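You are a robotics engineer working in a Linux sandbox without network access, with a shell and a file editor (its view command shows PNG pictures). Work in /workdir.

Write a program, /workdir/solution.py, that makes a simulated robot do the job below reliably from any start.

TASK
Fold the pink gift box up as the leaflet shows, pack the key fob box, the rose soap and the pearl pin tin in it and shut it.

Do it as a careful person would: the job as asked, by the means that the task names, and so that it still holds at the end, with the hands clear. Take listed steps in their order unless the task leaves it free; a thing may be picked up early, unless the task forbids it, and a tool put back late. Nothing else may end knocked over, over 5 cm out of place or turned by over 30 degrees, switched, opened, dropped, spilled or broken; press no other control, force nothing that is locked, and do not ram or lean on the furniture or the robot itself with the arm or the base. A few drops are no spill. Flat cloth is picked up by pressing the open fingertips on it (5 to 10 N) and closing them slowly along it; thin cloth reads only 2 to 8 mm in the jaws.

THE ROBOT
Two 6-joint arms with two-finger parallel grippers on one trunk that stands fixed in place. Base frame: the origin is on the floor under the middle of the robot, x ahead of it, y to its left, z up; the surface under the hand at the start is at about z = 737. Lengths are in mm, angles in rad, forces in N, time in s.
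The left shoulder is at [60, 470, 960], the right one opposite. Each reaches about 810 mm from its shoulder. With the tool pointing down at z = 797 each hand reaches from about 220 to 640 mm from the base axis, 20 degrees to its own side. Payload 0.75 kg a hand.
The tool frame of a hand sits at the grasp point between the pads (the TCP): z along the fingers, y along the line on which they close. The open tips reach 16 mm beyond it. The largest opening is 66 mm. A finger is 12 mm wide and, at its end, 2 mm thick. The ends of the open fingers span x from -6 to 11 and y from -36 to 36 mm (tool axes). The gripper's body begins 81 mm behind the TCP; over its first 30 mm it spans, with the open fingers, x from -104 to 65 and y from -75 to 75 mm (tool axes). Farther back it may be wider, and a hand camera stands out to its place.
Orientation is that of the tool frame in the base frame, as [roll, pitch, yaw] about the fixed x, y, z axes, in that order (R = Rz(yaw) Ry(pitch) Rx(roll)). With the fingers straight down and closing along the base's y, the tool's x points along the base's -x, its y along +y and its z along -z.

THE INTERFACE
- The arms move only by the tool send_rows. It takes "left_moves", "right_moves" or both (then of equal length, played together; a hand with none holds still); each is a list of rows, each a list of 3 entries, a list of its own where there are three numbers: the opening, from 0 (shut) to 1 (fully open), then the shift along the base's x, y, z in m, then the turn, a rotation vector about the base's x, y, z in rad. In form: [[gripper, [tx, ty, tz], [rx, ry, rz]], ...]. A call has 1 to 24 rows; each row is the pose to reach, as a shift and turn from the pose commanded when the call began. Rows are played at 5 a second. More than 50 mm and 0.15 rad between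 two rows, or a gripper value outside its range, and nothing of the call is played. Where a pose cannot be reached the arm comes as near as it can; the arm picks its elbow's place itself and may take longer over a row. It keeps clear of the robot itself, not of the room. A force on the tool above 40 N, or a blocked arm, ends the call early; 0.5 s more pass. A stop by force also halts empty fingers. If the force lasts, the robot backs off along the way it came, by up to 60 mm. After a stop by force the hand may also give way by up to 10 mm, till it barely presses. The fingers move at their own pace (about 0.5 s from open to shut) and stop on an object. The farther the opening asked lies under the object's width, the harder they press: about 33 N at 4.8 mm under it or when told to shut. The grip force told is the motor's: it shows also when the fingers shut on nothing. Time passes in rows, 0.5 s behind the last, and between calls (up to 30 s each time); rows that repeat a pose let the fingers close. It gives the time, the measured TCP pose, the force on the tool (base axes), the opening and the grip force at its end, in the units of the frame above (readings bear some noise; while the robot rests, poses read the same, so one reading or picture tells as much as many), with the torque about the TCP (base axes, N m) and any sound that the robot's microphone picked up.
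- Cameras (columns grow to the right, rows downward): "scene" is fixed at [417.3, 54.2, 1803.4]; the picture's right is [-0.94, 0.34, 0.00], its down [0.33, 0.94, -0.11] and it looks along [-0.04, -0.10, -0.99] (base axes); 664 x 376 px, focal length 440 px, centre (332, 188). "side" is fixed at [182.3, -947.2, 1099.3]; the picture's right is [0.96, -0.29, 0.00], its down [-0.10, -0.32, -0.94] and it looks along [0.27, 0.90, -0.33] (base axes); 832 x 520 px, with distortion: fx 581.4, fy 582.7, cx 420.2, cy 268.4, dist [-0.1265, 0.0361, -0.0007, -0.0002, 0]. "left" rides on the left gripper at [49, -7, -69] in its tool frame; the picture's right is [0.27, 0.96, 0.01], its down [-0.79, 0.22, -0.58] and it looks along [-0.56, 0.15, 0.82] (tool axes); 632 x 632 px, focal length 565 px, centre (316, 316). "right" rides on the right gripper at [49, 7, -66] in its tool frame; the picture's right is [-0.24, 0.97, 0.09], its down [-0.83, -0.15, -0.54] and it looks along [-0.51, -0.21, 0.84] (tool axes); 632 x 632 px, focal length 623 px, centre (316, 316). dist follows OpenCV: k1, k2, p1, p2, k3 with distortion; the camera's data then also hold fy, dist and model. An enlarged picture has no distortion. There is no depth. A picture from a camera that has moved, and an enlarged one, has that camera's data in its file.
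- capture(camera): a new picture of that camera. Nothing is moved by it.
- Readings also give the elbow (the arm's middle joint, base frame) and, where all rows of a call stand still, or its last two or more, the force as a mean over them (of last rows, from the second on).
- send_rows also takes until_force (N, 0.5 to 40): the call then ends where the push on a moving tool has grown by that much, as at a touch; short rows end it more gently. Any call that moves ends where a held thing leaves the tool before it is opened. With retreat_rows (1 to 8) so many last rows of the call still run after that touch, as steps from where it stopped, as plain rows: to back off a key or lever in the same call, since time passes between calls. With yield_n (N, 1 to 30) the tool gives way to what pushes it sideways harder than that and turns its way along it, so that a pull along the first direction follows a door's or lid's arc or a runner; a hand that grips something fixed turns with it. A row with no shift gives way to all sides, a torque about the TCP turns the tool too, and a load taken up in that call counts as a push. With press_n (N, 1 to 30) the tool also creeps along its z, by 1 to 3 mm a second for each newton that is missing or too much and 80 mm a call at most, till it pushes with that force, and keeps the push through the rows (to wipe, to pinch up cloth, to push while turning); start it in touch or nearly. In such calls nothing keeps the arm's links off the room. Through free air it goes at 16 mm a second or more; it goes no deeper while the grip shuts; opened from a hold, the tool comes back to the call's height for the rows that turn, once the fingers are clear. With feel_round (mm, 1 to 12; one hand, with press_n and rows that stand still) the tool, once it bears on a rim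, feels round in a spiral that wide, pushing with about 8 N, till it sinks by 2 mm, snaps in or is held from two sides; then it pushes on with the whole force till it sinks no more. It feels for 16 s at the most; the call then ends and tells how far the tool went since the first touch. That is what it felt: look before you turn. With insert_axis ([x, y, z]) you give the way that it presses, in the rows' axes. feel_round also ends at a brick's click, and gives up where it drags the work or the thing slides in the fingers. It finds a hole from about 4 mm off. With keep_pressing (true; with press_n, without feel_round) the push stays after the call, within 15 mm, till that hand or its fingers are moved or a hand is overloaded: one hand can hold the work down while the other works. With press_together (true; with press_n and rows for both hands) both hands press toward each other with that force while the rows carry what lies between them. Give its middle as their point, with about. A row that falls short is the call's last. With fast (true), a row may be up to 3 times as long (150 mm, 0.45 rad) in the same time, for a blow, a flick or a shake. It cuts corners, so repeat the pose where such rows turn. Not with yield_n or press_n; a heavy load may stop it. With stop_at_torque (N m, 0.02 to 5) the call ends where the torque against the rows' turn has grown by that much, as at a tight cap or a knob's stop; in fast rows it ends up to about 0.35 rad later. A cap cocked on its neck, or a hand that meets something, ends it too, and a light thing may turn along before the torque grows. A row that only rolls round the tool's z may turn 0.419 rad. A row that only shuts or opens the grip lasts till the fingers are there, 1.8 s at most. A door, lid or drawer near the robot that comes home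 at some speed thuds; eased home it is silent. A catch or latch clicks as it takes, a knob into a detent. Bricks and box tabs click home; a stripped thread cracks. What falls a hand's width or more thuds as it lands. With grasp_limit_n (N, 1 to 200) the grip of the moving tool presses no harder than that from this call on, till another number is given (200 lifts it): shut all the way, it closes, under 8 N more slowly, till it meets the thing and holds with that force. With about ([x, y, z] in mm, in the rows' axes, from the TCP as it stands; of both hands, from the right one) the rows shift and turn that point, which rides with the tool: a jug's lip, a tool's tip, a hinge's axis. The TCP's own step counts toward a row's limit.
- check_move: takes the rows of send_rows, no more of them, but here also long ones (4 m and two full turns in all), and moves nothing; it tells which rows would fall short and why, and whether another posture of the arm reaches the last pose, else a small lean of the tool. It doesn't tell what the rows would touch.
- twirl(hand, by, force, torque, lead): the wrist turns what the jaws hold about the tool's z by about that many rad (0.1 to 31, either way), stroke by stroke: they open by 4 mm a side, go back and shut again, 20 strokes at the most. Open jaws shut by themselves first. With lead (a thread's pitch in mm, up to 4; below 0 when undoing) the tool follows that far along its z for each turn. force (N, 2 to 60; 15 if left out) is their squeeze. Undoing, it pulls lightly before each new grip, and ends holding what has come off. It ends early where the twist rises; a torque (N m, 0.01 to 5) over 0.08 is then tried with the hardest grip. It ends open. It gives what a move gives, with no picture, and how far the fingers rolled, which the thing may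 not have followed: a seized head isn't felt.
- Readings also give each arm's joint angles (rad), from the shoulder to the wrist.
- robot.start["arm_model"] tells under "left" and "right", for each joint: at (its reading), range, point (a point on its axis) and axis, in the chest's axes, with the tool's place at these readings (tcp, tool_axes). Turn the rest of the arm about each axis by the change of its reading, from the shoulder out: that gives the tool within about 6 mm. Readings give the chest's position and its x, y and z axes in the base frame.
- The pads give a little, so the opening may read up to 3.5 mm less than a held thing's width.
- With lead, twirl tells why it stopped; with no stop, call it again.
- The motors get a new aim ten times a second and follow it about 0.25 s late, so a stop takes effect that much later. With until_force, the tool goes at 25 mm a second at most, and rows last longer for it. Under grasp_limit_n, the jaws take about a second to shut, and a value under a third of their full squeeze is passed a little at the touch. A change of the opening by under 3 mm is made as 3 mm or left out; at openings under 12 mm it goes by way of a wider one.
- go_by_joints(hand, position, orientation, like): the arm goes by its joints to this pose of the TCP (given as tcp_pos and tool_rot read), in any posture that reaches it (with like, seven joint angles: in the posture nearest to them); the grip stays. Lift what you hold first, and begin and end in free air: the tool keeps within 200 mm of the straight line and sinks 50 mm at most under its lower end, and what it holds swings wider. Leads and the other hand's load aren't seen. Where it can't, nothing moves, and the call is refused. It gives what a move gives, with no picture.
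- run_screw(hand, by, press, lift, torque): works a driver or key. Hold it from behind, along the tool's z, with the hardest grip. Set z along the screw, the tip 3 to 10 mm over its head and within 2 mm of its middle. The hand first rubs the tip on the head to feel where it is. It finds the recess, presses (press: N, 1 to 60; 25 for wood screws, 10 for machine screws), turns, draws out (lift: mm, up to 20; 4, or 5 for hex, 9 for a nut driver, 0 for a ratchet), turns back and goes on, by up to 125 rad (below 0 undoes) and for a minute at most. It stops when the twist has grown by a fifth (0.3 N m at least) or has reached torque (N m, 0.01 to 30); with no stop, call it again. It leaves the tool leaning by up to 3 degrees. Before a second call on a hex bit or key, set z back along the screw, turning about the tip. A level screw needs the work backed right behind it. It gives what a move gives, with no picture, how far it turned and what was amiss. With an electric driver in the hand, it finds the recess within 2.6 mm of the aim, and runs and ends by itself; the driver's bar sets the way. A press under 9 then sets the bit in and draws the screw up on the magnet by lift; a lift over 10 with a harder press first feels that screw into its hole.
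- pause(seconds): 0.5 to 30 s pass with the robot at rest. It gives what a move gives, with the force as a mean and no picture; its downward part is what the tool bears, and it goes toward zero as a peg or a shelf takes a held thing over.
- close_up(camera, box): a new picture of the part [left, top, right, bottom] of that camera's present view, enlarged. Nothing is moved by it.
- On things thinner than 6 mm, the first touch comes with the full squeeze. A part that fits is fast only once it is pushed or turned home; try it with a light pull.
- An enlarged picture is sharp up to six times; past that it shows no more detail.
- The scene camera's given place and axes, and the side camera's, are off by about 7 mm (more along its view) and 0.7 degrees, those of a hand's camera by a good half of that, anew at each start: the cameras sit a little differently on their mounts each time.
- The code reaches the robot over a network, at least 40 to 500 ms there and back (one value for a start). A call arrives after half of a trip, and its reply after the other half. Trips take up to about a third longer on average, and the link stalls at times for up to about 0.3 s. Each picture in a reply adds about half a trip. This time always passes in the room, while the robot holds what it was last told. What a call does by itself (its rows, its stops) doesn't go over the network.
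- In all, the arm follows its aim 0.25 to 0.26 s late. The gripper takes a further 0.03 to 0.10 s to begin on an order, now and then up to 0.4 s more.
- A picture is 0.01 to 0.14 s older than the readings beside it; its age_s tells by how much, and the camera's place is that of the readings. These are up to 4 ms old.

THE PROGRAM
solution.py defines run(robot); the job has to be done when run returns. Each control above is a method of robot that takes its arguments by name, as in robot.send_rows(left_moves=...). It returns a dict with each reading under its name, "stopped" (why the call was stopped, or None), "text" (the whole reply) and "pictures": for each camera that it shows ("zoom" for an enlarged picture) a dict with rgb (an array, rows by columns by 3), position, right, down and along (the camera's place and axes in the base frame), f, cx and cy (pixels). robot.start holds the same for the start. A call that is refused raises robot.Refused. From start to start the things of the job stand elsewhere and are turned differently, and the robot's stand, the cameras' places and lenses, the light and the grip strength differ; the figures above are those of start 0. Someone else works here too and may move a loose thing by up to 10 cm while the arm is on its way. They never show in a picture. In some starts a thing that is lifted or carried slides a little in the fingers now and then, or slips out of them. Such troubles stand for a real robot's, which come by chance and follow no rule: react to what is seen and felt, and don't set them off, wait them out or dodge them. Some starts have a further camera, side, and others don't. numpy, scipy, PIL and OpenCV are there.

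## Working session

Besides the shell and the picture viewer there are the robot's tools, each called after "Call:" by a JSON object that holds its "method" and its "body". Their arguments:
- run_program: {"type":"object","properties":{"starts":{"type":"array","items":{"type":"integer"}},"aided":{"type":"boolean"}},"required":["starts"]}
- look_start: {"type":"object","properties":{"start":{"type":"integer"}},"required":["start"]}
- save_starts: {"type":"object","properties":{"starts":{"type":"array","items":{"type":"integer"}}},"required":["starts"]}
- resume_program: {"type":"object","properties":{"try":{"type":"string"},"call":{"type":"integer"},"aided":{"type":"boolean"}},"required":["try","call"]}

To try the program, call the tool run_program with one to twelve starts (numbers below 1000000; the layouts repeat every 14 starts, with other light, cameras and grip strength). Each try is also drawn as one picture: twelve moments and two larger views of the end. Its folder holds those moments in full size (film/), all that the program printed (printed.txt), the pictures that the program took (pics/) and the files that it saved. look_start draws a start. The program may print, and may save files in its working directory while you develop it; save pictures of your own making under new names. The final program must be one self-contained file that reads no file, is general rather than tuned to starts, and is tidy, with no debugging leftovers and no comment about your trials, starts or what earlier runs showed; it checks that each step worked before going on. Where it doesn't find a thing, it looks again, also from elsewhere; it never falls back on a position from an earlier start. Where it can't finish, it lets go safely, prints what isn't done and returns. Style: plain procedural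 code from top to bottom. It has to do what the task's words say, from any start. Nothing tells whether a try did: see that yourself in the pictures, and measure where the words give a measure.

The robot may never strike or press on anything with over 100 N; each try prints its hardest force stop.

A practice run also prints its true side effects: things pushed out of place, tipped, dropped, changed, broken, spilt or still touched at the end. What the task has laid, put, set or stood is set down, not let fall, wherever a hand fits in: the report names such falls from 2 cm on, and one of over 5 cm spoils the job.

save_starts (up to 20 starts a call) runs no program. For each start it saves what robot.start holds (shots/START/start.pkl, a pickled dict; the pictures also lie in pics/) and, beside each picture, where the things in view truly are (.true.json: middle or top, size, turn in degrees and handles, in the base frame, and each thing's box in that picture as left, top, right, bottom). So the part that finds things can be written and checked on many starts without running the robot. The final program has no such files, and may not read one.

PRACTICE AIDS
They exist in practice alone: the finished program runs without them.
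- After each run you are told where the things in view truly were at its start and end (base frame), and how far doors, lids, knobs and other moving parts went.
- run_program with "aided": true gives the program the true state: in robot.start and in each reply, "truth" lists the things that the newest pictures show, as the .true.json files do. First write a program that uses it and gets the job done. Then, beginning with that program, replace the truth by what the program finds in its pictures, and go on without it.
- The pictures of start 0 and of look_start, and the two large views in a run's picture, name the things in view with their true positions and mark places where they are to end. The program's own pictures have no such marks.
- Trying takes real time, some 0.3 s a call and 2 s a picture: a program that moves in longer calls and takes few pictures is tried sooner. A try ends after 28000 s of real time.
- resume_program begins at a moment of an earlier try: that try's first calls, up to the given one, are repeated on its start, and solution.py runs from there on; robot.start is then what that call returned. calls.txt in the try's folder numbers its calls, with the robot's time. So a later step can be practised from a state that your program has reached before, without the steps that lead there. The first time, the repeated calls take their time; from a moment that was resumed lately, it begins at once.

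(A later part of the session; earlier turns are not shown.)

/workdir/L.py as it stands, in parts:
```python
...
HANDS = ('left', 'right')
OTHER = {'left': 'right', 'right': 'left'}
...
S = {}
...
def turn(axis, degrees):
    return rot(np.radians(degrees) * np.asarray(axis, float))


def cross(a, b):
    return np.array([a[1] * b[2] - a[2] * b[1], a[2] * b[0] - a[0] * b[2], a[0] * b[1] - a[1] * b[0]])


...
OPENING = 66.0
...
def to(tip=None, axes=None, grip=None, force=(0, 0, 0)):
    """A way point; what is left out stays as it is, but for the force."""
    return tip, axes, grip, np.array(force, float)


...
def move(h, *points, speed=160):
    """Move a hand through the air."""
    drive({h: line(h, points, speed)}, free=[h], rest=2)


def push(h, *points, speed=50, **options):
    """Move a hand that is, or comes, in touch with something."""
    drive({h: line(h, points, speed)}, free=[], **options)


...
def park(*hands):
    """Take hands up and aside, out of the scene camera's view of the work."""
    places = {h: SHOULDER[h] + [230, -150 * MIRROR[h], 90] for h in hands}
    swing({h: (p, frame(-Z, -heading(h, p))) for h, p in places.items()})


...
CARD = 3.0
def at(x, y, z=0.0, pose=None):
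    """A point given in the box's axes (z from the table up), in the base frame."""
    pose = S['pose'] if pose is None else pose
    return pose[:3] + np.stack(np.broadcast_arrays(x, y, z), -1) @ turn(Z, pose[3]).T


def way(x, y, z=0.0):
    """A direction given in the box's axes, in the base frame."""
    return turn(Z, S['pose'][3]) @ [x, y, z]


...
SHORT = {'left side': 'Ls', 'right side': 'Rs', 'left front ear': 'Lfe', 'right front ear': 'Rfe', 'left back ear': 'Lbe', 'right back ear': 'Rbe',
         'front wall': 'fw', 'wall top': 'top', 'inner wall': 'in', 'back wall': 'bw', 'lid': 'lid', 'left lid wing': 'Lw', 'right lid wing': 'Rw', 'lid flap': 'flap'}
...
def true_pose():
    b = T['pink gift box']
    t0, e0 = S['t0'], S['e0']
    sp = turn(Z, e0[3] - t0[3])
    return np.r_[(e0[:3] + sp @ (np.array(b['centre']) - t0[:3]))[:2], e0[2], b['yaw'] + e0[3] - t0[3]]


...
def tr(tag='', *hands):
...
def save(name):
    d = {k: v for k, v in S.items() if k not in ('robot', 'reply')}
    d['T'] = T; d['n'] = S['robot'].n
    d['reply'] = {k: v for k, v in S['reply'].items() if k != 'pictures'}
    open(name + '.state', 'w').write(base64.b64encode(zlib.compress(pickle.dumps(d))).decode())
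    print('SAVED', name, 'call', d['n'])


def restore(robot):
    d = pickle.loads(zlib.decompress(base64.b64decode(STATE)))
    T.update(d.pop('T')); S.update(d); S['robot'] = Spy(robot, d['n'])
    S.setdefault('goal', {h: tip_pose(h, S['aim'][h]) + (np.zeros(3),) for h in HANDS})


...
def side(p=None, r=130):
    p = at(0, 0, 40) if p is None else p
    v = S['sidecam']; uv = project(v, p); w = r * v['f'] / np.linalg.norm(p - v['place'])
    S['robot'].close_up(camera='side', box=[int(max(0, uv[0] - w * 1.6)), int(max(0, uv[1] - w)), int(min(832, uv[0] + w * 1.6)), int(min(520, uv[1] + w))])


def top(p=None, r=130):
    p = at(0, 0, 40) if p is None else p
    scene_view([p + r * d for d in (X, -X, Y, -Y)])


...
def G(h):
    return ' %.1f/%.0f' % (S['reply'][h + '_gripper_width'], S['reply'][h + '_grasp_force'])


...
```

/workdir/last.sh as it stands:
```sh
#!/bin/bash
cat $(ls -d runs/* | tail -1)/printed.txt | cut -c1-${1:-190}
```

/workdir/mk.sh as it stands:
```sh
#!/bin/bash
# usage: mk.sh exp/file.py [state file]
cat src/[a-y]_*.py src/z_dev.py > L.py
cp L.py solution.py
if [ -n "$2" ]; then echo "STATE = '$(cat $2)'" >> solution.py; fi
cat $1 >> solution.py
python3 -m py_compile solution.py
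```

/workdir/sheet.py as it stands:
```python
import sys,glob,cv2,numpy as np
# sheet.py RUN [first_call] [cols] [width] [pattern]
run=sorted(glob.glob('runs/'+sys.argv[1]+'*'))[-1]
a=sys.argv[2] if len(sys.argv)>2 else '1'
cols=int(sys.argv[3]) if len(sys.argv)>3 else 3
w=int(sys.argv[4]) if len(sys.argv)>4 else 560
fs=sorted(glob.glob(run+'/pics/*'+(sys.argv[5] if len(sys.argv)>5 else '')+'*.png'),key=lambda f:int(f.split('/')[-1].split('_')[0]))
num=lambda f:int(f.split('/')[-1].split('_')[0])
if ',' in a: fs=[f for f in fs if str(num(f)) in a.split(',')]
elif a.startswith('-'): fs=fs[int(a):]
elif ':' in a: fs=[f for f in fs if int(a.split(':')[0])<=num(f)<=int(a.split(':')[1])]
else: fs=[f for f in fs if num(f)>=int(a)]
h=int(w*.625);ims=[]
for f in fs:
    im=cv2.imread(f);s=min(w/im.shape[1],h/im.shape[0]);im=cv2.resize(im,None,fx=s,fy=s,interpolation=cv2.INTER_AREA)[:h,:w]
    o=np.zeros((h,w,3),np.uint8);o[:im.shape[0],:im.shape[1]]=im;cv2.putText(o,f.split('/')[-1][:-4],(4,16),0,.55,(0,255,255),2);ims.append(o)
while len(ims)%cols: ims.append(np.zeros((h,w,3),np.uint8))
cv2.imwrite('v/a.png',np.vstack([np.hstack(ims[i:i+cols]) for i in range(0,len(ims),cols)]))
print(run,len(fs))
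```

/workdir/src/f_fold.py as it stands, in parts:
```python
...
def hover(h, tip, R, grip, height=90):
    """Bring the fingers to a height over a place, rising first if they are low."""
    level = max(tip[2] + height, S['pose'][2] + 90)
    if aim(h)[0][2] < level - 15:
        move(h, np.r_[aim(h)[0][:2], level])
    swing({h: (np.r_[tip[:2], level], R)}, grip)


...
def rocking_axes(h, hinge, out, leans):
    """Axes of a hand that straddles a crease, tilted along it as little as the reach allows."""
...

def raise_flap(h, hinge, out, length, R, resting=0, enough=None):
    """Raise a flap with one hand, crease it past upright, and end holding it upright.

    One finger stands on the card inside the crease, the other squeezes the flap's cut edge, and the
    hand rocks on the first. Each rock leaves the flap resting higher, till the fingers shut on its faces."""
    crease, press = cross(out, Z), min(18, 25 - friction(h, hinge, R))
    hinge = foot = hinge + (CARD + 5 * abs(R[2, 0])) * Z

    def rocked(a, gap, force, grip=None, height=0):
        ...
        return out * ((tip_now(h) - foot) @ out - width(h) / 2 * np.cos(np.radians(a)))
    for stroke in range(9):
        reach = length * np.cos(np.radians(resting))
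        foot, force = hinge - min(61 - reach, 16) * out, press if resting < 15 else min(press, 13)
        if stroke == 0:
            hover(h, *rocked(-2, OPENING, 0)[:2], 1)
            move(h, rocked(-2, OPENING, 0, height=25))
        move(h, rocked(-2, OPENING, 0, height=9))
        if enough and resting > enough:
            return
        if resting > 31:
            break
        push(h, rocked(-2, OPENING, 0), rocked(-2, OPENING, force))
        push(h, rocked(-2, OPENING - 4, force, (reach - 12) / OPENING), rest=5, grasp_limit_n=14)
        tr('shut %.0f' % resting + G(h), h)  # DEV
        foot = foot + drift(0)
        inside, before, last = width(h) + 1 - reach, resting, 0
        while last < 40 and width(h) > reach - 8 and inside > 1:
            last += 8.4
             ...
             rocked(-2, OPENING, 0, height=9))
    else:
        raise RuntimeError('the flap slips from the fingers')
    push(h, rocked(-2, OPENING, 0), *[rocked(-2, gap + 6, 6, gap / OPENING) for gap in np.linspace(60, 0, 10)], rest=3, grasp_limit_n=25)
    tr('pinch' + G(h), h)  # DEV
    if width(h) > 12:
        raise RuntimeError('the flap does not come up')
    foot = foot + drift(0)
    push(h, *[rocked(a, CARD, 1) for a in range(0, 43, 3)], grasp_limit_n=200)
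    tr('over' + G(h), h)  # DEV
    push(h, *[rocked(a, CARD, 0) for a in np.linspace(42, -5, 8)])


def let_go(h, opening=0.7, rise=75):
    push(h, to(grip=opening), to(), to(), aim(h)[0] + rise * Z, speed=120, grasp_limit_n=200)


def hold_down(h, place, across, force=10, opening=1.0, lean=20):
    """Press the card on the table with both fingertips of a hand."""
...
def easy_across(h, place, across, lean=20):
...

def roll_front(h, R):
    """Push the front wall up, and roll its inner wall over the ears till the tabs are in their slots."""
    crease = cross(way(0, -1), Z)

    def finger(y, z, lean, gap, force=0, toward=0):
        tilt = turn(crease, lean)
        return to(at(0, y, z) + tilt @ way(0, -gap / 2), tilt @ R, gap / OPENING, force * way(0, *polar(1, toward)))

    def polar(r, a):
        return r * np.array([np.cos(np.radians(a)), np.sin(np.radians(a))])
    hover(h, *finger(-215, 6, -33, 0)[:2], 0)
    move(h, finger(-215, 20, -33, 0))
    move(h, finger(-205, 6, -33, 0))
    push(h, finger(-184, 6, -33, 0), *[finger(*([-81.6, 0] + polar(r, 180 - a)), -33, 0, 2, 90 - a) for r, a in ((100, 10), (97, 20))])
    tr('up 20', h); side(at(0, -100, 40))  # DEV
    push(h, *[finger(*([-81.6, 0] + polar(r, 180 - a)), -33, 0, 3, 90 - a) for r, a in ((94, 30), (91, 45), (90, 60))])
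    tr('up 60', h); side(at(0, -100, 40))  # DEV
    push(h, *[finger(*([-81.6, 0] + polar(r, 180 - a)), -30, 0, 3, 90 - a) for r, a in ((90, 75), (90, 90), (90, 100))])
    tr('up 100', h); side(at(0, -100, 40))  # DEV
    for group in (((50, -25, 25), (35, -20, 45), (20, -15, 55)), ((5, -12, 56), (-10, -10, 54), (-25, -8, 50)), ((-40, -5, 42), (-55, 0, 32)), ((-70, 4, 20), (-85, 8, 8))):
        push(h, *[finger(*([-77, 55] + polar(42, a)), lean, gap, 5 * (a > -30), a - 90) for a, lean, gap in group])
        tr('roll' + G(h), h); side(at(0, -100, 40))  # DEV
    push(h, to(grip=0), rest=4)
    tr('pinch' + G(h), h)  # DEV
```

Call:
{"method": "resume_program", "body": {"try": "038_start4", "call": 171, "aided": true}}

```text
start 4: the program crashed; ended at 455 s after 34 calls; force stops 1, the hardest at 40 N; side effects: order box is still touched; order box inner is still touched; picture: runs/039_start4/film.png
truly, at the start (base frame, mm): pink gift box middle [395.0, -13.0, 735.0], turned -179.0 degrees; key fob box middle [404.0, 385.0, 743.0], turned 174.0 degrees; pink gift box inside top [395.0, -15.0, 737.0], turned -179.0 degrees; rose soap middle [523.0, 276.0, 743.0], turned -164.0 degrees; pearl pin tin middle [251.0, 241.0, 743.0], turned 58.0 degrees; pink gift box right side middle [282.0, -16.0, 735.0], turned to -0.0 degrees (shut 90.0, open 0.0); pink gift box front wall middle [393.0, 95.0, 735.0], turned to -0.0 degrees (shut 90.0, open 0.0); pink gift box right front ear middle [280.0, 92.0, 735.0], turned to -0.0 degrees (shut 90.0, open 0.0); pink gift box wall top middle [392.0, 125.0, 735.0], turned to -0.0 degrees (shut 90.0, open 0.0); pink gift box back wall middle [397.0, -121.0, 735.0], turned to -0.0 degrees (shut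 90.0, open 0.0); pink gift box inner wall middle [391.0, 154.0, 735.0], turned to -0.0 degrees (shut 90.0, open 0.0); pink gift box right back ear middle [284.0, -123.0, 735.0], turned to 0.0 degrees (shut 90.0, open 0.0); pink gift box left side middle [508.0, -11.0, 735.0], turned to -0.0 degrees (shut 90.0, open 0.0); pink gift box left front ear middle [506.0, 97.0, 735.0], turned to -0.0 degrees (shut 90.0, open 0.0); pink gift box left back ear middle [510.0, -118.0, 735.0], turned to 0.0 degrees (shut 90.0, open 0.0); pink gift box lid middle [399.0, -224.0, 735.0], turned to 0.0 degrees (shut 90.0, open 0.0)
truly, at the end (base frame, mm): pink gift box middle [370.0, -16.0, 735.0], turned 178.0 degrees; key fob box middle [404.0, 385.0, 743.0], turned 174.0 degrees; pink gift box inside top [370.0, -18.0, 737.0], turned 178.0 degrees; rose soap middle [523.0, 276.0, 743.0], turned -164.0 degrees; pearl pin tin middle [251.0, 241.0, 743.0], turned 58.0 degrees; pink gift box inner wall middle [372.0, 27.0, 795.0], turned to 62.7 degrees (shut 90.0, open 0.0); pink gift box wall top middle [373.0, 54.0, 790.0], turned to 12.8 degrees (shut 90.0, open 0.0); pink gift box front wall middle [374.0, 61.0, 761.0], turned to 100.6 degrees (shut 90.0, open 0.0); pink gift box back wall middle [366.0, -124.0, 735.0], turned to 0.0 degrees (shut 90.0, open 0.0); pink gift box right back ear middle [299.0, -96.0, 770.0], turned to 81.5 degrees (shut 90.0, open 0.0); pink gift box left front ear middle [448.0, 39.0, 767.0], turned to 133.7 degrees (shut 90.0, open 0.0); pink gift box left back ear middle [435.0, -101.0, 770.0], turned to 81.5 degrees (shut 90.0, open 0.0); pink gift box right front ear middle [298.0, 45.0, 767.0], turned to 133.6 degrees (shut 90.0, open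 0.0); pink gift box right side middle [275.0, -12.0, 760.0], turned to 70.6 degrees (shut 90.0, open 0.0); pink gift box left side middle [466.0, -20.0, 760.0], turned to 70.5 degrees (shut 90.0, open 0.0); pink gift box lid middle [362.0, -227.0, 735.0], turned to -0.0 degrees (shut 90.0, open 0.0)
truly, parts that move: pink gift box right side turns from 90 (shut) to 0 (open) degrees: -0 at the start, -0 to 93.1 on the way, 70.6 at the end; pink gift box front wall turns from 90 (shut) to 0 (open) degrees: -0 at the start, -1.6 to 102 on the way, 100.6 at the end; pink gift box right front ear turns from 90 (shut) to 0 (open) degrees: -0 at the start, -3.5 to 151 on the way, 133.6 at the end; pink gift box wall top turns from 90 (shut) to 0 (open) degrees: -0 at the start, -0.1 to 16.2 on the way, 12.8 at the end; pink gift box back wall turns from 90 (shut) to 0 (open) degrees: -0 at the start, -5.3 to 0.4 on the way, 0 at the end; pink gift box inner wall turns from 90 (shut) to 0 (open) degrees: -0 at the start, -0 to 62.8 on the way, 62.7 at the end; pink gift box right back ear turns from 90 (shut) to 0 (open) degrees: 0 at the start, -3.2 to 153.1 on the way, 81.5 at the end; pink gift box left side turns from 90 (shut) to 0 (open) degrees: -0 at the start, -0 to 94 on the way, 70.5 at the end
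 Rs=63.4 Lfe=82.3 Rfe=81.2 in=14.9 box[-0. 10.] -2 t0
[189] held Ls=63.5 Rs=63.4 Lfe=82.3 Rfe=81.2 in=14.9 box[0. 0.] 0 t0 | r [ 2.3 26.3  4.9] e[2.3 1.3 0.6] F[-3. -4. 19.]
SAVED curled call 189
[193] up 20 Ls=63.5 Rs=63.4 Lfe=82.3 Rfe=81.2 fw=1.5 top=9.8 in=34.0 box[-0.  1.] 0 t0 | l [  -2.2 -177.4   32.9] e[-2.2 -4.6 -0.3] F[ 2. -5. -3.]
[195] up 60 Ls=63.5 Rs=63.4 Lfe=82.3 Rfe=81.2 fw=37.0 top=13.2 in=45.1 box[-0.  1.] 0 t0 | l [  -3.7 -126.8   80.4] e[-3.7 -0.2  2.5] F[ 1. -3. -1.]
[197] up 100 Ls=63.1 Rs=62.7 Lfe=88.6 Rfe=88.7 fw=84.6 top=8.0 in=35.0 box[-0.  1.] 0 t0 | l [ -2.7 -65.6  91. ] e[-2.7  0.4  2.3] F[ 4. -5.  2.]
[199] roll 55.2/2 Ls=65.9 Rs=65.8 Lfe=121.4 Rfe=121.5 fw=100.0 top=11.9 in=49.1 box[-0.  1.] 0 t0 | l [ -1.  -57.6  67.9] e[-1.   6.5  5.7] F[ 4. -2.  8.]
[201] roll 49.8/0 Ls=68.4 Rs=68.3 Lfe=128.9 Rfe=128.9 fw=102.0 top=15.0 in=51.5 box[-0.  1.] 0 t0 | l [ -1.9 -51.3  65.2] e[-1.9 12.4 31.4] F[ 12. -13.  30.]
[203] roll 32.5/1 Ls=69.8 Rs=69.9 Lfe=132.6 Rfe=132.9 fw=102.0 top=16.2 in=55.0 box[-0.  1.] 0 t0 | l [ -1.7 -42.4  64.7] e[-1.7 26.5 44.1] F[ 9. -7. 30.]
   [205] the right wrist leant on something, up to 20 N
   [205] stops so far: 1, the hardest at 40 N
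   [205] stopped in row 3 (left hand): the force on the tool passed its limit at 40 N (the readings are from after the stop) (hand on the other arm); the commanded pose is now the measured one
Traceback (most recent call last):
  File "solution.py", line 821, in run
    roll_front(h, R)
    ~~~~~~~~~~^^^^^^
  File "solution.py", line 691, in roll_front
    push(h, *[finger(*([-77, 55] + polar(42, a)), lean, gap, 5 * (a > -30), a - 90) for a, lean, gap in group])
    ~~~~^^^^^^^^^^^^^^^^^^^^^^^^^^^^^^^^^^^^^^^^^^^^^^^^^^^^^^^^^^^^^^^^^^^^^^^^^^^^^^^^^^^^^^^^^^^^^^^^^^^^^^^
  File "solution.py", line 217, in push
    drive({h: line(h, points, speed)}, free=[], **options)
    ~~~~~^^^^^^^^^^^^^^^^^^^^^^^^^^^^^^^^^^^^^^^^^^^^^^^^^
  File "solution.py", line 183, in drive
    raise RuntimeError('a move was stopped: %s' % (stopped or 'out of reach'))
RuntimeError: a move was stopped: stopped in row 3 (left hand): the force on the tool passed its limit at 40 N (the readings are from after the stop) (hand on the other arm); the commanded pose is now the measured one
```

```bash
cd /workdir && ./last.sh | head -8; python3 sheet.py 039 -9 3 520
```

```text
[177] shut 0 58.5/12 Ls=63.6 Rs=63.4 Lfe=82.4 Rfe=81.3 top=1.2 box[0. 0.] 0 t0 | l [   1.8 -162.8    3.2] e[ 1.8 -0.3  0.4] F[ 7. -7. 22.]
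[182] rocked 42 52.5/7 Ls=63.6 Rs=63.4 Lfe=82.4 Rfe=81.3 top=9.4 in=37.3 box[-0.  5.] -1 t0 | l [  -2.8 -150.3   22.1] e[-2.8  2.   1.3] F[  8. -11.  23.]
[184] curled Ls=63.5 Rs=63.4 Lfe=82.3 Rfe=81.2 in=14.9 box[-0. 10.] -2 t0
[189] held Ls=63.5 Rs=63.4 Lfe=82.3 Rfe=81.2 in=14.9 box[0. 0.] 0 t0 | r [ 2.3 26.3  4.9] e[2.3 1.3 0.6] F[-3. -4. 19.]
SAVED curled call 189
[193] up 20 Ls=63.5 Rs=63.4 Lfe=82.3 Rfe=81.2 fw=1.5 top=9.8 in=34.0 box[-0.  1.] 0 t0 | l [  -2.2 -177.4   32.9] e[-2.2 -4.6 -0.3] F[ 2. -5. -3.]
[195] up 60 Ls=63.5 Rs=63.4 Lfe=82.3 Rfe=81.2 fw=37.0 top=13.2 in=45.1 box[-0.  1.] 0 t0 | l [  -3.7 -126.8   80.4] e[-3.7 -0.2  2.5] F[ 1. -3. -1.]
[197] up 100 Ls=63.1 Rs=62.7 Lfe=88.6 Rfe=88.7 fw=84.6 top=8.0 in=35.0 box[-0.  1.] 0 t0 | l [ -2.7 -65.6  91. ] e[-2.7  0.4  2.3] F[ 4. -5.  2.]
runs/039_start4 8
```

View /workdir/v/a.png

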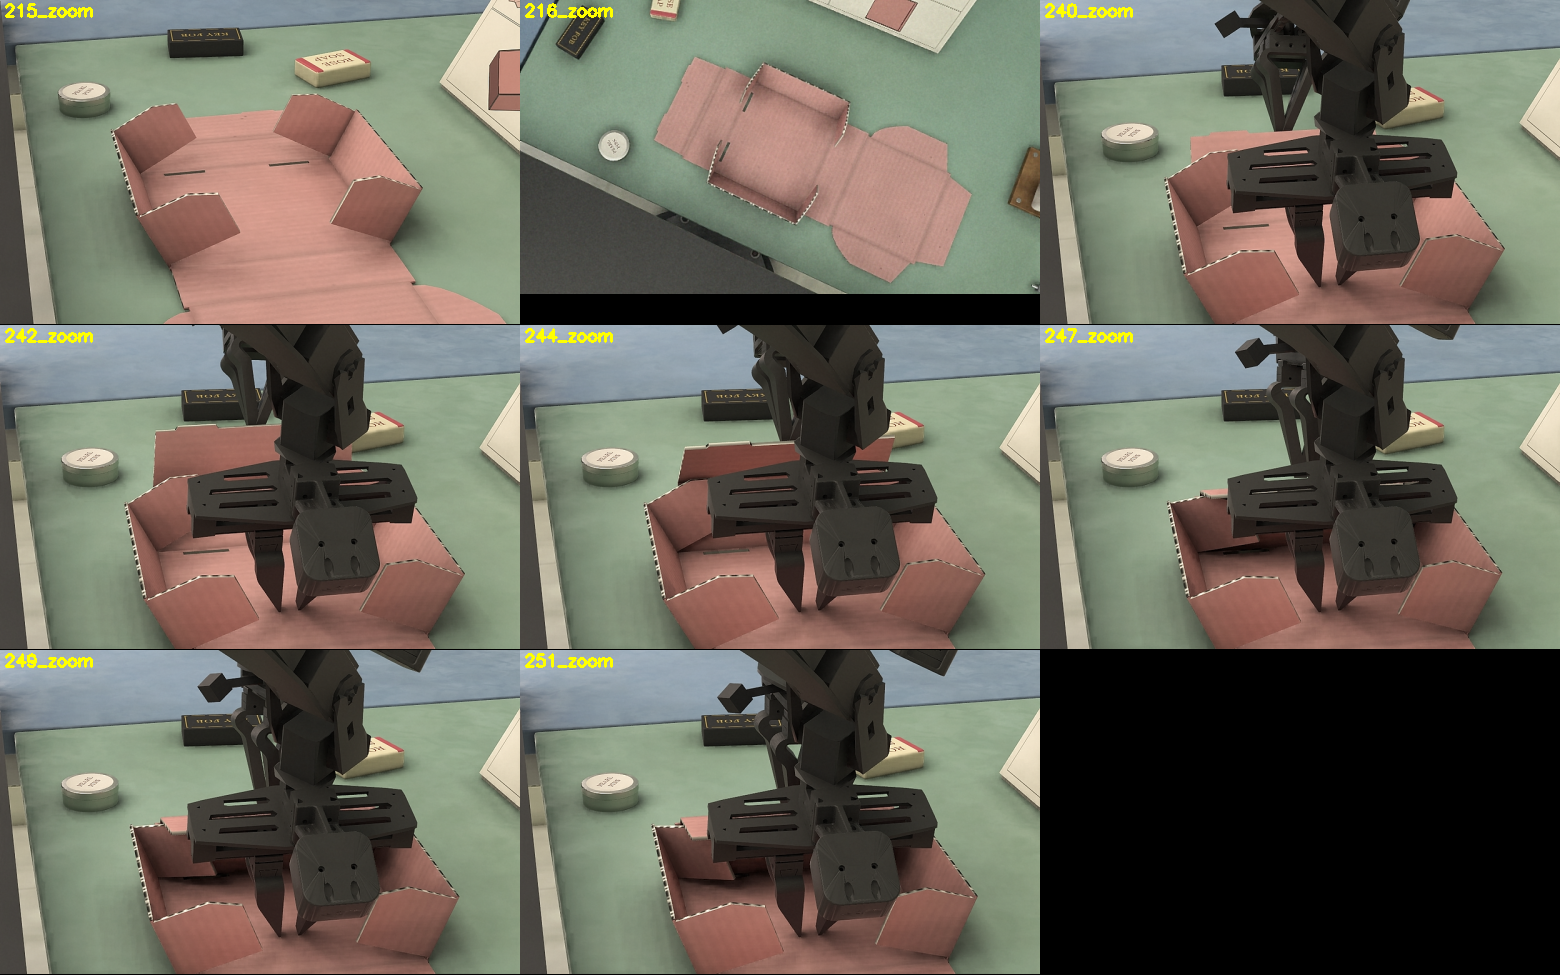

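```bash
cd /workdir && python3 - <<'EOF'
s=open('src/f_fold.py').read()
s=s.replace("def raise_flap(h, hinge, out, length, R, resting=0, enough=None):","def raise_flap(h, hinge, out, length, R, resting=0):")
s=s.replace("""        if enough and resting > enough:
            return
""","")
s=s.replace("for a in range(0, 43, 3)], grasp_limit_n=200)","for a in range(0, 40, 3)], grasp_limit_n=200)").replace("np.linspace(42, -5, 8)","np.linspace(39, -5, 8)")
i=s.index('def roll_front')
s=s[:i]+'''def polar(r, a):
    return r * np.array([np.cos(np.radians(a)), np.sin(np.radians(a))])


def roll_front(h, R):
    """Push the front wall up, and roll its inner wall over the ears till the tabs are in their slots."""
    crease = cross(way(0, -1), Z)

    def finger(place, lean, gap, force=0):
        tilt = turn(crease, lean)
        return to(at(0, *place) + tilt @ way(0, -gap / 2), tilt @ R, gap / OPENING, -force * Z)

    def on_wall(wall, r):
        return [-81.6, 1.5] + polar(r, 180 - wall)

    def on_inner(wall, slope, r=40):
        return on_wall(wall, 59) + polar(r, slope) + polar(2, slope + 90)
    push(h, *[finger(on_wall(a, 59) + [0, 5], a / 5, 0) for a in range(0, 66, 8)])
    tr('lifted', h)  # DEV
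    push(h, to(grip=0.6), to(), finger([-115, 110], 0, 40), finger([-150, 110], -25, 0), finger([-160, 20], -33, 0), speed=120)
    tr('free', h); side(at(0, -100, 40))  # DEV
    push(h, *[finger(on_wall(a, 46), -33, 0) for a in range(25, 90, 10)])
    tr('up', h)  # DEV
    hold_down(OTHER[h], at(0, 100, CARD), way(1, 0), 8, 0.2, 30)
    push(h, finger(on_wall(45, 46), -33, 0), finger(on_wall(40, 72), -30, 0), finger(on_inner(42, 75), -25, 0), speed=100)
    save('up')  # DEV
    for group in (((60, 42, -20, 10), (72, 18, -15, 35), (80, 0, -10, 60)), ((84, -20, -10, 56), (87, -35, -8, 48)), ((90, -50, -4, 37), (90, -65, 0, 26)), ((90, -80, 4, 14),)):
        push(h, *[finger(on_inner(wall, slope), lean, gap, 5 * (slope < 20)) for wall, slope, lean, gap in group])
        tr('roll' + G(h), h); side(at(0, -100, 40))  # DEV
    push(h, to(grip=0, force=-5 * Z), rest=4)
    tr('pinch' + G(h), h)  # DEV
'''
open('src/f_fold.py','w').write(s)
EOF
cat > exp/e21.py <<'EOF'
def run(robot):
    restore(robot)
    for k in ('left back ear', 'right back ear', 'right lid wing', 'left side', 'left front ear'): SHORT.pop(k)
    top(r=250)
    h, hinge, out = 'left', at(0, -141.2), way(0, -1)
    R = rocking_axes(h, hinge, out, (-3, 20, 42))
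    raise_flap(h, hinge, out, 51.3, R)
    tr('curled'); S['pose'] = true_pose()
    hold_down('right', at(0, 10, CARD), way(1, 0), 13, 0.2, 30)
    tr('held', 'right'); S['pose'] = true_pose(); save('curled')
    roll_front(h, R)
    let_go(h, 0.5); tr('free')
    let_go('right', 0.2)
    park(*HANDS)
    top(r=200); side(); tr('end'); S['pose'] = true_pose(); print(S['pose']); save('front')
EOF
./mk.sh exp/e21.py runs/038_start4/ears.state
```

```text
(no output)
```

Call:
{"method": "resume_program", "body": {"try": "038_start4", "call": 171, "aided": true}}

```text
start 4: the program ran to its end; ended at 502 s after 53 calls; force stops 0; side effects: none; picture: runs/040_start4/film.png
truly, at the start (base frame, mm): pink gift box middle [395.0, -13.0, 735.0], turned -179.0 degrees; key fob box middle [404.0, 385.0, 743.0], turned 174.0 degrees; pink gift box inside top [395.0, -15.0, 737.0], turned -179.0 degrees; rose soap middle [523.0, 276.0, 743.0], turned -164.0 degrees; pearl pin tin middle [251.0, 241.0, 743.0], turned 58.0 degrees; pink gift box right side middle [282.0, -16.0, 735.0], turned to -0.0 degrees (shut 90.0, open 0.0); pink gift box front wall middle [393.0, 95.0, 735.0], turned to -0.0 degrees (shut 90.0, open 0.0); pink gift box right front ear middle [280.0, 92.0, 735.0], turned to -0.0 degrees (shut 90.0, open 0.0); pink gift box wall top middle [392.0, 125.0, 735.0], turned to -0.0 degrees (shut 90.0, open 0.0); pink gift box back wall middle [397.0, -121.0, 735.0], turned to -0.0 degrees (shut 90.0, open 0.0); pink gift box inner wall middle [391.0, 154.0, 735.0], turned to -0.0 degrees (shut 90.0, open 0.0); pink gift box right back ear middle [284.0, -123.0, 735.0], turned to 0.0 degrees (shut 90.0, open 0.0); pink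 gift box left side middle [508.0, -11.0, 735.0], turned to -0.0 degrees (shut 90.0, open 0.0); pink gift box left front ear middle [506.0, 97.0, 735.0], turned to -0.0 degrees (shut 90.0, open 0.0); pink gift box left back ear middle [510.0, -118.0, 735.0], turned to 0.0 degrees (shut 90.0, open 0.0); pink gift box lid middle [399.0, -224.0, 735.0], turned to 0.0 degrees (shut 90.0, open 0.0)
truly, at the end (base frame, mm): pink gift box middle [377.0, -65.0, 735.0], turned 180.0 degrees; key fob box middle [404.0, 385.0, 743.0], turned 174.0 degrees; pink gift box inside top [377.0, -67.0, 737.0], turned 180.0 degrees; rose soap middle [523.0, 276.0, 743.0], turned -164.0 degrees; pearl pin tin middle [251.0, 241.0, 743.0], turned 58.0 degrees; grey plug middle [339.0, -504.0, 740.0], turned 1.0 degrees; pink gift box lid flap middle [375.0, -375.0, 735.0], turned to 0.0 degrees (shut 90.0, open 0.0)
truly, parts that move: pink gift box right side turns from 90 (shut) to 0 (open) degrees: -0 at the start, -0 to 63.9 on the way, 63.5 at the end; pink gift box front wall turns from 90 (shut) to 0 (open) degrees: -0 at the start, -0.1 to 76.9 on the way, 21.3 at the end; pink gift box right front ear turns from 90 (shut) to 0 (open) degrees: -0 at the start, -0 to 92 on the way, 81.4 at the end; pink gift box wall top turns from 90 (shut) to 0 (open) degrees: -0 at the start, -0.1 to 23.7 on the way, 9.3 at the end; pink gift box back wall turns from 90 (shut) to 0 (open) degrees: -0 at the start, -0 to -0 on the way, -0 at the end; pink gift box inner wall turns from 90 (shut) to 0 (open) degrees: -0 at the start, -0 to 141.6 on the way, 79.3 at the end; pink gift box right back ear turns from 90 (shut) to 0 (open) degrees: 0 at the start, 0 to 81.6 on the way, 81.4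 at the end; pink gift box left side turns from 90 (shut) to 0 (open) degrees: -0 at the start, -0 to 64 on the way, 63.6 at the end
[177] shut 0 57.8/13 Rs=63.4 Rfe=81.3 top=1.2 box[-1. -0.] 0 t0 | l [   2.4 -162.8    3.2] e[ 2.4 -0.3  0.4] F[ 3. -2. 22.]
[182] rocked 42 52.0/12 Rs=63.4 Rfe=81.3 top=6.0 in=41.6 box[-1.  5.] -1 t0 | l [  -1.4 -151.1   21.8] e[-1.4  1.   1.5] F[  9. -12.  25.]
[186] shut 20 55.5/12 Rs=63.4 Rfe=81.2 in=16.8 box[-0.  7.] -2 t0 | l [   0.8 -154.7    3. ] e[0.8 0.7 0.2] F[ 3. -3. 17.]
[191] rocked 42 44.2/12 Rs=63.7 Rfe=80.8 top=3.2 in=59.0 box[-1. 14.] -3 t0 | l [  -3.3 -144.1   20.5] e[-3.3 -0.5  1.6] F[ 6. -9. 17.]
[194] pinch 2.0/33 Rs=62.8 Rfe=79.6 top=7.6 in=81.0 box[-10.  14.] 0 t0 | l [  -3.2 -127.2    4.6] e[-3.2 -6.2  0.8] F[ 6. -9. 14.]
[195] over 1.8/32 Rs=62.8 Rfe=87.2 fw=9.1 top=23.7 in=94.0 box[-8. 15.] -1 t0 | l [  -3.4 -122.4   15.8] e[-3.4  5.  11. ] F[ 3. -5. 13.]
[196] curled Rs=62.6 Rfe=81.4 top=11.6 in=73.3 box[-9. 14.] 0 t0
[200] held Rs=62.6 Rfe=81.4 top=11.6 in=72.9 box[-0.  1.] 0 t0 | r [ 0.  10.5  5.4] e[0.  0.5 0.7] F[-1. -2. 17.]
SAVED curled call 200
[201] lifted Rs=62.6 Rfe=81.4 fw=59.7 top=8.3 in=36.0 box[-1.  1.] -1 t0 | l [   5.1 -109.2   56.6] e[ 5.1 -1.8 -2.9] F[ 7. -9. -1.]
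[202] free Rs=62.6 Rfe=81.4 fw=26.7 top=8.9 in=51.2 box[-1.  1.] -1 t0 | l [  -0.2 -158.3   20.5] e[-0.2  1.7  0.5] F[-0.  0.  2.]
[204] up Rs=62.5 Rfe=83.8 fw=76.9 top=9.1 in=50.8 box[-3.  5.] -2 t0 | l [ -6.3 -91.   46.3] e[-6.3 -5.4 -1. ] F[ 3. -7.  1.]
SAVED up call 209
[210] roll 59.8/0 Rs=63.4 Rfe=84.8 fw=43.0 top=16.8 in=89.5 box[ 2. 45.] 0 t0 | l [ -0.1 -83.3  56.8] e[-0.1 -1.9  0.4] F[ 6. -7. 10.]
[212] roll 48.0/0 Rs=63.9 Rfe=92.0 fw=28.7 top=20.9 in=132.1 box[ 2. 45.] 0 t0 | l [ -0.5 -80.3  30.8] e[-0.5 -5.7 -5. ] F[ 4. -7.  5.]
[214] roll 26.0/0 Rs=63.5 Rfe=81.4 fw=6.0 top=16.4 in=141.5 box[ 2. 45.] 0 t0 | l [ -0.8 -79.7  21.1] e[-0.8 -3.8 -4. ] F[ 3. -6.  5.]
[216] roll 13.8/0 Rs=63.5 Rfe=81.4 top=14.5 in=137.0 box[ 2. 45.] 0 t0 | l [ -0.3 -81.8  19.4] e[-0.3 -2.2 -2.5] F[ 4. -6.  5.]
[218] pinch 0.0/26 Rs=63.5 Rfe=81.4 top=11.7 in=126.2 box[ 2. 45.] 0 t0 | l [  0.1 -83.3  18.4] e[ 0.1 -3.6 -3.5] F[ 4. -7.  4.]
[219] free Rs=63.5 Rfe=81.4 fw=21.4 top=9.3 in=79.3 box[ 2. 46.] 0 t0
[224] end Rs~63.5 Rfe~81.4 fw~21.3 top~9.3 in~79.3 box[ 2. 45.] 0 t0
[376.6 -66.8 735.1 539.9]
SAVED front call 224
```

```bash
cd /workdir && ./last.sh | head -12
```

```text
[177] shut 0 57.8/13 Rs=63.4 Rfe=81.3 top=1.2 box[-1. -0.] 0 t0 | l [   2.4 -162.8    3.2] e[ 2.4 -0.3  0.4] F[ 3. -2. 22.]
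[182] rocked 42 52.0/12 Rs=63.4 Rfe=81.3 top=6.0 in=41.6 box[-1.  5.] -1 t0 | l [  -1.4 -151.1   21.8] e[-1.4  1.   1.5] F[  9. -12.  25.]
[186] shut 20 55.5/12 Rs=63.4 Rfe=81.2 in=16.8 box[-0.  7.] -2 t0 | l [   0.8 -154.7    3. ] e[0.8 0.7 0.2] F[ 3. -3. 17.]
[191] rocked 42 44.2/12 Rs=63.7 Rfe=80.8 top=3.2 in=59.0 box[-1. 14.] -3 t0 | l [  -3.3 -144.1   20.5] e[-3.3 -0.5  1.6] F[ 6. -9. 17.]
[194] pinch 2.0/33 Rs=62.8 Rfe=79.6 top=7.6 in=81.0 box[-10.  14.] 0 t0 | l [  -3.2 -127.2    4.6] e[-3.2 -6.2  0.8] F[ 6. -9. 14.]
[195] over 1.8/32 Rs=62.8 Rfe=87.2 fw=9.1 top=23.7 in=94.0 box[-8. 15.] -1 t0 | l [  -3.4 -122.4   15.8] e[-3.4  5.  11. ] F[ 3. -5. 13.]
[196] curled Rs=62.6 Rfe=81.4 top=11.6 in=73.3 box[-9. 14.] 0 t0
[200] held Rs=62.6 Rfe=81.4 top=11.6 in=72.9 box[-0.  1.] 0 t0 | r [ 0.  10.5  5.4] e[0.  0.5 0.7] F[-1. -2. 17.]
SAVED curled call 200
[201] lifted Rs=62.6 Rfe=81.4 fw=59.7 top=8.3 in=36.0 box[-1.  1.] -1 t0 | l [   5.1 -109.2   56.6] e[ 5.1 -1.8 -2.9] F[ 7. -9. -1.]
[202] free Rs=62.6 Rfe=81.4 fw=26.7 top=8.9 in=51.2 box[-1.  1.] -1 t0 | l [  -0.2 -158.3   20.5] e[-0.2  1.7  0.5] F[-0.  0.  2.]
[204] up Rs=62.5 Rfe=83.8 fw=76.9 top=9.1 in=50.8 box[-3.  5.] -2 t0 | l [ -6.3 -91.   46.3] e[-6.3 -5.4 -1. ] F[ 3. -7.  1.]
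```

```bash
cd /workdir && python3 - <<'EOF'
s=open('src/f_fold.py').read()
a="    hold_down(OTHER[h], at(0, 100, CARD), way(1, 0), 8, 0.2, 30)\n"
s=s.replace(a,"")
s=s.replace("finger(on_wall(45, 46), -33, 0), finger(on_wall(40, 72), -30, 0), finger(on_inner(42, 75), -25, 0), speed=100)\n","finger(on_wall(55, 46), -33, 0), finger(on_wall(33, 50), -33, 0), finger(on_wall(33, 75), -30, 0), finger(on_inner(35, 90), -25, 0), speed=100)\n"+a+"    S['pose'] = true_pose(); tr('rest')  # DEV\n")
s=s.replace("for a in range(25, 90, 10)","for a in range(22, 95, 10)")
s=s.replace("(((60, 42, -20, 10),","(((45, 70, -25, 0), (60, 42, -20, 10),")
open('src/f_fold.py','w').write(s)
EOF
cat > exp/e22.py <<'EOF'
def run(robot):
    restore(robot)
    for k in ('left back ear', 'right back ear', 'right lid wing', 'left side', 'left front ear'): SHORT.pop(k)
    h, hinge, out = 'left', at(0, -141.2), way(0, -1)
    R = rocking_axes(h, hinge, out, (-3, 20, 42))
    roll_front(h, R)
    let_go(h, 0.5); tr('free')
    let_go('right', 0.2)
    park(*HANDS)
    side(); top(r=250); tr('end'); S['pose'] = true_pose(); print(S['pose']); save('front')
EOF
./mk.sh exp/e22.py runs/040_start4/curled.state
```

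```text
(no output)
```

Call:
{"method": "resume_program", "body": {"try": "040_start4", "call": 200, "aided": true}}

```text
start 4: the program crashed; ended at 490 s after 18 calls; force stops 1, the hardest at 56 N; side effects: order box inner is still touched; order box back is still touched; picture: runs/041_start4/film.png
truly, at the start (base frame, mm): pink gift box middle [395.0, -13.0, 735.0], turned -179.0 degrees; key fob box middle [404.0, 385.0, 743.0], turned 174.0 degrees; pink gift box inside top [395.0, -15.0, 737.0], turned -179.0 degrees; rose soap middle [523.0, 276.0, 743.0], turned -164.0 degrees; pearl pin tin middle [251.0, 241.0, 743.0], turned 58.0 degrees; pink gift box right side middle [282.0, -16.0, 735.0], turned to -0.0 degrees (shut 90.0, open 0.0); pink gift box front wall middle [393.0, 95.0, 735.0], turned to -0.0 degrees (shut 90.0, open 0.0); pink gift box right front ear middle [280.0, 92.0, 735.0], turned to -0.0 degrees (shut 90.0, open 0.0); pink gift box wall top middle [392.0, 125.0, 735.0], turned to -0.0 degrees (shut 90.0, open 0.0); pink gift box back wall middle [397.0, -121.0, 735.0], turned to -0.0 degrees (shut 90.0, open 0.0); pink gift box inner wall middle [391.0, 154.0, 735.0], turned to -0.0 degrees (shut 90.0, open 0.0); pink gift box right back ear middle [284.0, -123.0, 735.0], turned to 0.0 degrees (shut 90.0, open 0.0); pink gift box left side middle [508.0, -11.0, 735.0], turned to -0.0 degrees (shut 90.0, open 0.0); pink gift box left front ear middle [506.0, 97.0, 735.0], turned to -0.0 degrees (shut 90.0, open 0.0); pink gift box left back ear middle [510.0, -118.0, 735.0], turned to 0.0 degrees (shut 90.0, open 0.0); pink gift box lid middle [399.0, -224.0, 735.0], turned to 0.0 degrees (shut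 90.0, open 0.0)
truly, at the end (base frame, mm): pink gift box middle [380.0, -27.0, 735.0], turned 178.0 degrees; key fob box middle [404.0, 385.0, 743.0], turned 174.0 degrees; pink gift box inside top [380.0, -29.0, 737.0], turned 178.0 degrees; rose soap middle [523.0, 276.0, 743.0], turned -164.0 degrees; pearl pin tin middle [251.0, 241.0, 743.0], turned 58.0 degrees; pink gift box back wall middle [376.0, -135.0, 735.0], turned to -0.0 degrees (shut 90.0, open 0.0); pink gift box wall top middle [382.0, 42.0, 790.0], turned to 15.9 degrees (shut 90.0, open 0.0); pink gift box inner wall middle [381.0, 15.0, 793.0], turned to 62.8 degrees (shut 90.0, open 0.0); pink gift box front wall middle [382.0, 49.0, 761.0], turned to 101.5 degrees (shut 90.0, open 0.0); pink gift box left back ear middle [444.0, -112.0, 770.0], turned to 81.3 degrees (shut 90.0, open 0.0); pink gift box right back ear middle [309.0, -107.0, 769.0], turned to 81.5 degrees (shut 90.0, open 0.0); pink gift box left front ear middle [460.0, 25.0, 766.0], turned to 142.8 degrees (shut 90.0, open 0.0); pink gift box right front ear middle [304.0, 31.0, 766.0], turned to 142.5 degrees (shut 90.0, open 0.0); pink gift box lid middle [372.0, -238.0, 735.0], turned to 0.0 degrees (shut 90.0, open 0.0); pink gift box left side middle [475.0, -30.0, 760.0], turned to 71.1 degrees (shut 90.0, open 0.0); pink gift box right side middle [285.0, -23.0, 760.0], turned to 71.5 degrees (shut 90.0, open 0.0)
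truly, parts that move: pink gift box right side turns from 90 (shut) to 0 (open) degrees: -0 at the start, -0 to 74.6 on the way, 71.5 at the end; pink gift box front wall turns from 90 (shut) to 0 (open) degrees: -0 at the start, -0.1 to 101.5 on the way, 101.5 at the end; pink gift box right front ear turns from 90 (shut) to 0 (open) degrees: -0 at the start, -0 to 142.7 on the way, 142.5 at the end; pink gift box wall top turns from 90 (shut) to 0 (open) degrees: -0 at the start, -0.1 to 23.7 on the way, 15.9 at the end; pink gift box back wall turns from 90 (shut) to 0 (open) degrees: -0 at the start, -0 to -0 on the way, -0 at the end; pink gift box inner wall turns from 90 (shut) to 0 (open) degrees: -0 at the start, -0 to 94 on the way, 62.8 at the end; pink gift box right back ear turns from 90 (shut) to 0 (open) degrees: 0 at the start, 0 to 81.6 on the way, 81.5 at the end; pink gift box left side turns from 90 (shut) to 0 (open) degrees: -0 at the start, -0 to 74.7 on the way, 71.1 at the end
[201] lifted Rs=62.6 Rfe=81.4 fw=59.4 top=8.4 in=36.2 box[0. 1.] 0 t0 | l [   5.2 -109.9   56.6] e[ 5.2 -2.4 -3. ] F[ 8. -8.  0.]
[202] free Rs=62.6 Rfe=81.4 fw=26.4 top=9.1 in=51.6 box[0. 1.] 0 t0 | l [  -1.1 -158.3   20.4] e[-1.1  1.7  0.4] F[-1.  1.  2.]
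[204] up Rs=62.6 Rfe=90.7 fw=83.7 top=8.7 in=49.3 box[-3.  5.] -2 t0 | l [ -8.  -85.6  46.7] e[-8.  -5.6 -0.8] F[ 3. -7.  3.]
[209] rest Rs=62.6 Rfe=81.4 fw=39.9 top=8.6 in=49.3 box[0. 0.] 0 t0
SAVED up call 209
[210] roll 60.8/4 Rs=66.1 Rfe=114.9 fw=90.1 top=12.1 in=66.9 box[0. 0.] 0 t0 | l [ -1.  -72.6  65.6] e[-1.   8.8  9.2] F[ 2. -0. 11.]
[212] roll 49.0/4 Rs=73.0 Rfe=133.7 fw=99.4 top=11.9 in=67.7 box[0. 0.] 0 t0 | l [ -1.6 -56.5  58.9] e[-1.6 18.1 23.1] F[ 3. -2. 19.]
[214] roll 30.2/13 Rs=74.6 Rfe=136.6 fw=99.6 top=14.7 in=66.6 box[0. 0.] 0 t0 | l [ -3.2 -56.8  61.7] e[-3.2 19.  36.7] F[  9. -10.  32.]
[216] roll 18.0/13 Rs=73.9 Rfe=140.9 fw=100.0 top=17.3 in=64.0 box[0. 0.] 0 t0 | l [ -6.4 -59.4  62.7] e[-6.4 20.2 40.8] F[ 7. -7. 35.]
   [218] stops so far: 1, the hardest at 56 N
   [218] stopped in row 1 (left hand): the force on the tool passed its limit at 56 N (the readings are from after the stop); the commanded pose is now the measured one
Traceback (most recent call last):
  File "solution.py", line 820, in run
    roll_front(h, R)
    ~~~~~~~~~~^^^^^^
  File "solution.py", line 699, in roll_front
    push(h, to(grip=0, force=-5 * Z), rest=4)
    ~~~~^^^^^^^^^^^^^^^^^^^^^^^^^^^^^^^^^^^^^
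  File "solution.py", line 217, in push
    drive({h: line(h, points, speed)}, free=[], **options)
    ~~~~~^^^^^^^^^^^^^^^^^^^^^^^^^^^^^^^^^^^^^^^^^^^^^^^^^
  File "solution.py", line 183, in drive
    raise RuntimeError('a move was stopped: %s' % (stopped or 'out of reach'))
RuntimeError: a move was stopped: stopped in row 1 (left hand): the force on the tool passed its limit at 56 N (the readings are from after the stop); the commanded pose is now the measured one
```

```bash
cd /workdir && python3 sheet.py 041 -6 3 480
```

```text
runs/041_start4 5
```

View /workdir/v/a.png

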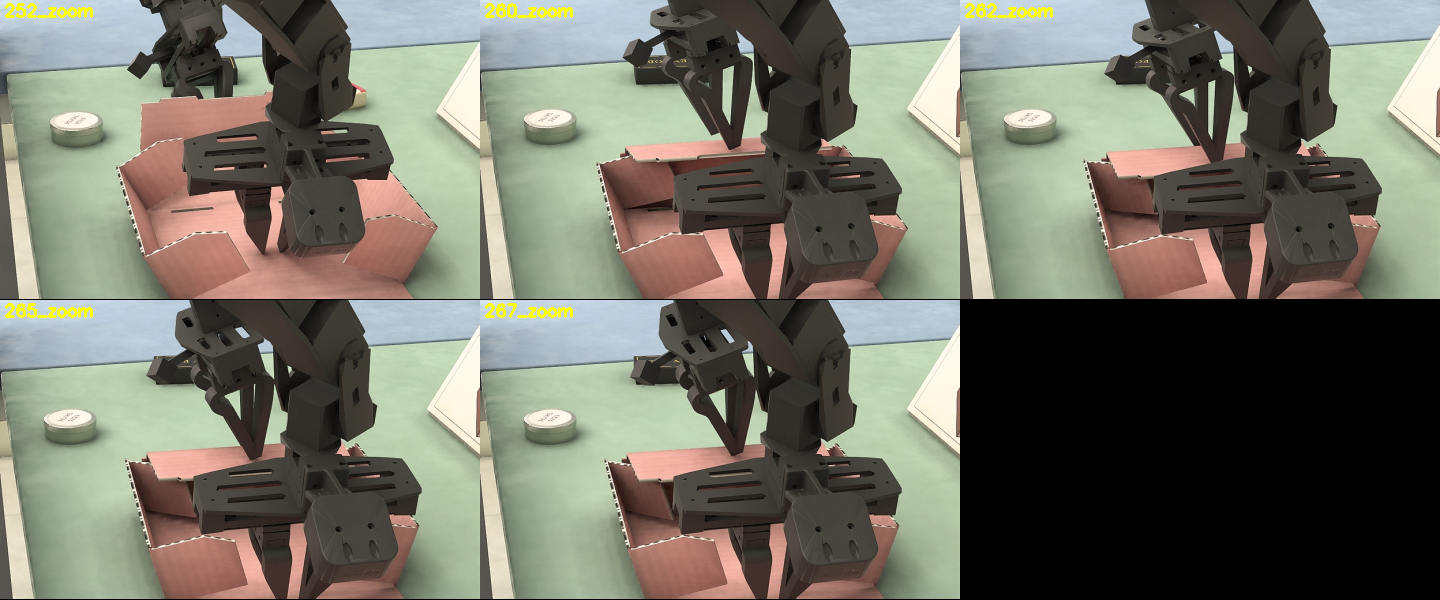

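```bash
cd /workdir && python3 - <<'EOF'
s=open('src/f_fold.py').read()
i=s.index('def roll_front')
s=s[:i]+'''def press_over(h, hinge, out, length, R, angle, force):
    """Push a standing flap right over and press it down, so that it springs back only to upright."""
    def finger(a, sideways, down):
        x, z = polar(length - 10, a) + polar(2, a - 90)
        return to(hinge + (x - 8) * out + (z + 1.5) * Z, R, 16 / OPENING, -sideways * out - down * Z)
    start = hinge + (length * 0.5 + 25) * out + (length - 22) * Z
    hover(h, start, R, 0, height=55)
    move(h, start)
    def finger(a, sideways, down):
        x, z = polar(length - 10, a) + polar(3.5, a - 90)
        return to(hinge + x * out + (z + 1.5) * Z, R, 0, -sideways * out - down * Z)
    push(h, *[finger(*step) for step in ((65, 0, 0), (85, 1, 0), (105, 2, 0), (120, 2, 0))])
    tr('120', h)  # DEV
    push(h, *[finger(*step) for step in ((135, 2, 2), (150, 1, 3))])
    tr('150', h)  # DEV
    push(h, finger(angle, 0, 4))
    tr('end', h)  # DEV
    push(h, finger(angle, 0, force))
    tr('pressed', h); side(hinge)  # DEV
    push(h, *[finger(a, 0, 0) for a in (150, 130, 110, 90, 80)], finger(80, 0, 0)[0] + 40 * Z, speed=100)


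'''+s[i:]
open('src/f_fold.py','w').write(s)
EOF
cat > exp/e23.py <<'EOF'
def run(robot):
    restore(robot)
    top(r=250)
    hold_down('left', at(0, -115, CARD), way(1, 0), 14, 0.55)
    for sx, angle, force in ((1, 165, 10), (-1, 172, 15)):
        hinge, out = at(86.5 * sx, 25), way(sx, 0)
        R = easy_across('right', hinge, out, 15)
        press_over('right', hinge, out, 53, R, angle, force)
        tr('done'); S['pose'] = true_pose()
    let_go('left', 0.55)
    park(*HANDS)
    top(r=250); tr('end'); S['pose'] = true_pose(); print(S['pose']); save('sides')
EOF
./mk.sh exp/e23.py runs/037_start4/sides.state
```

```text
(no output)
```

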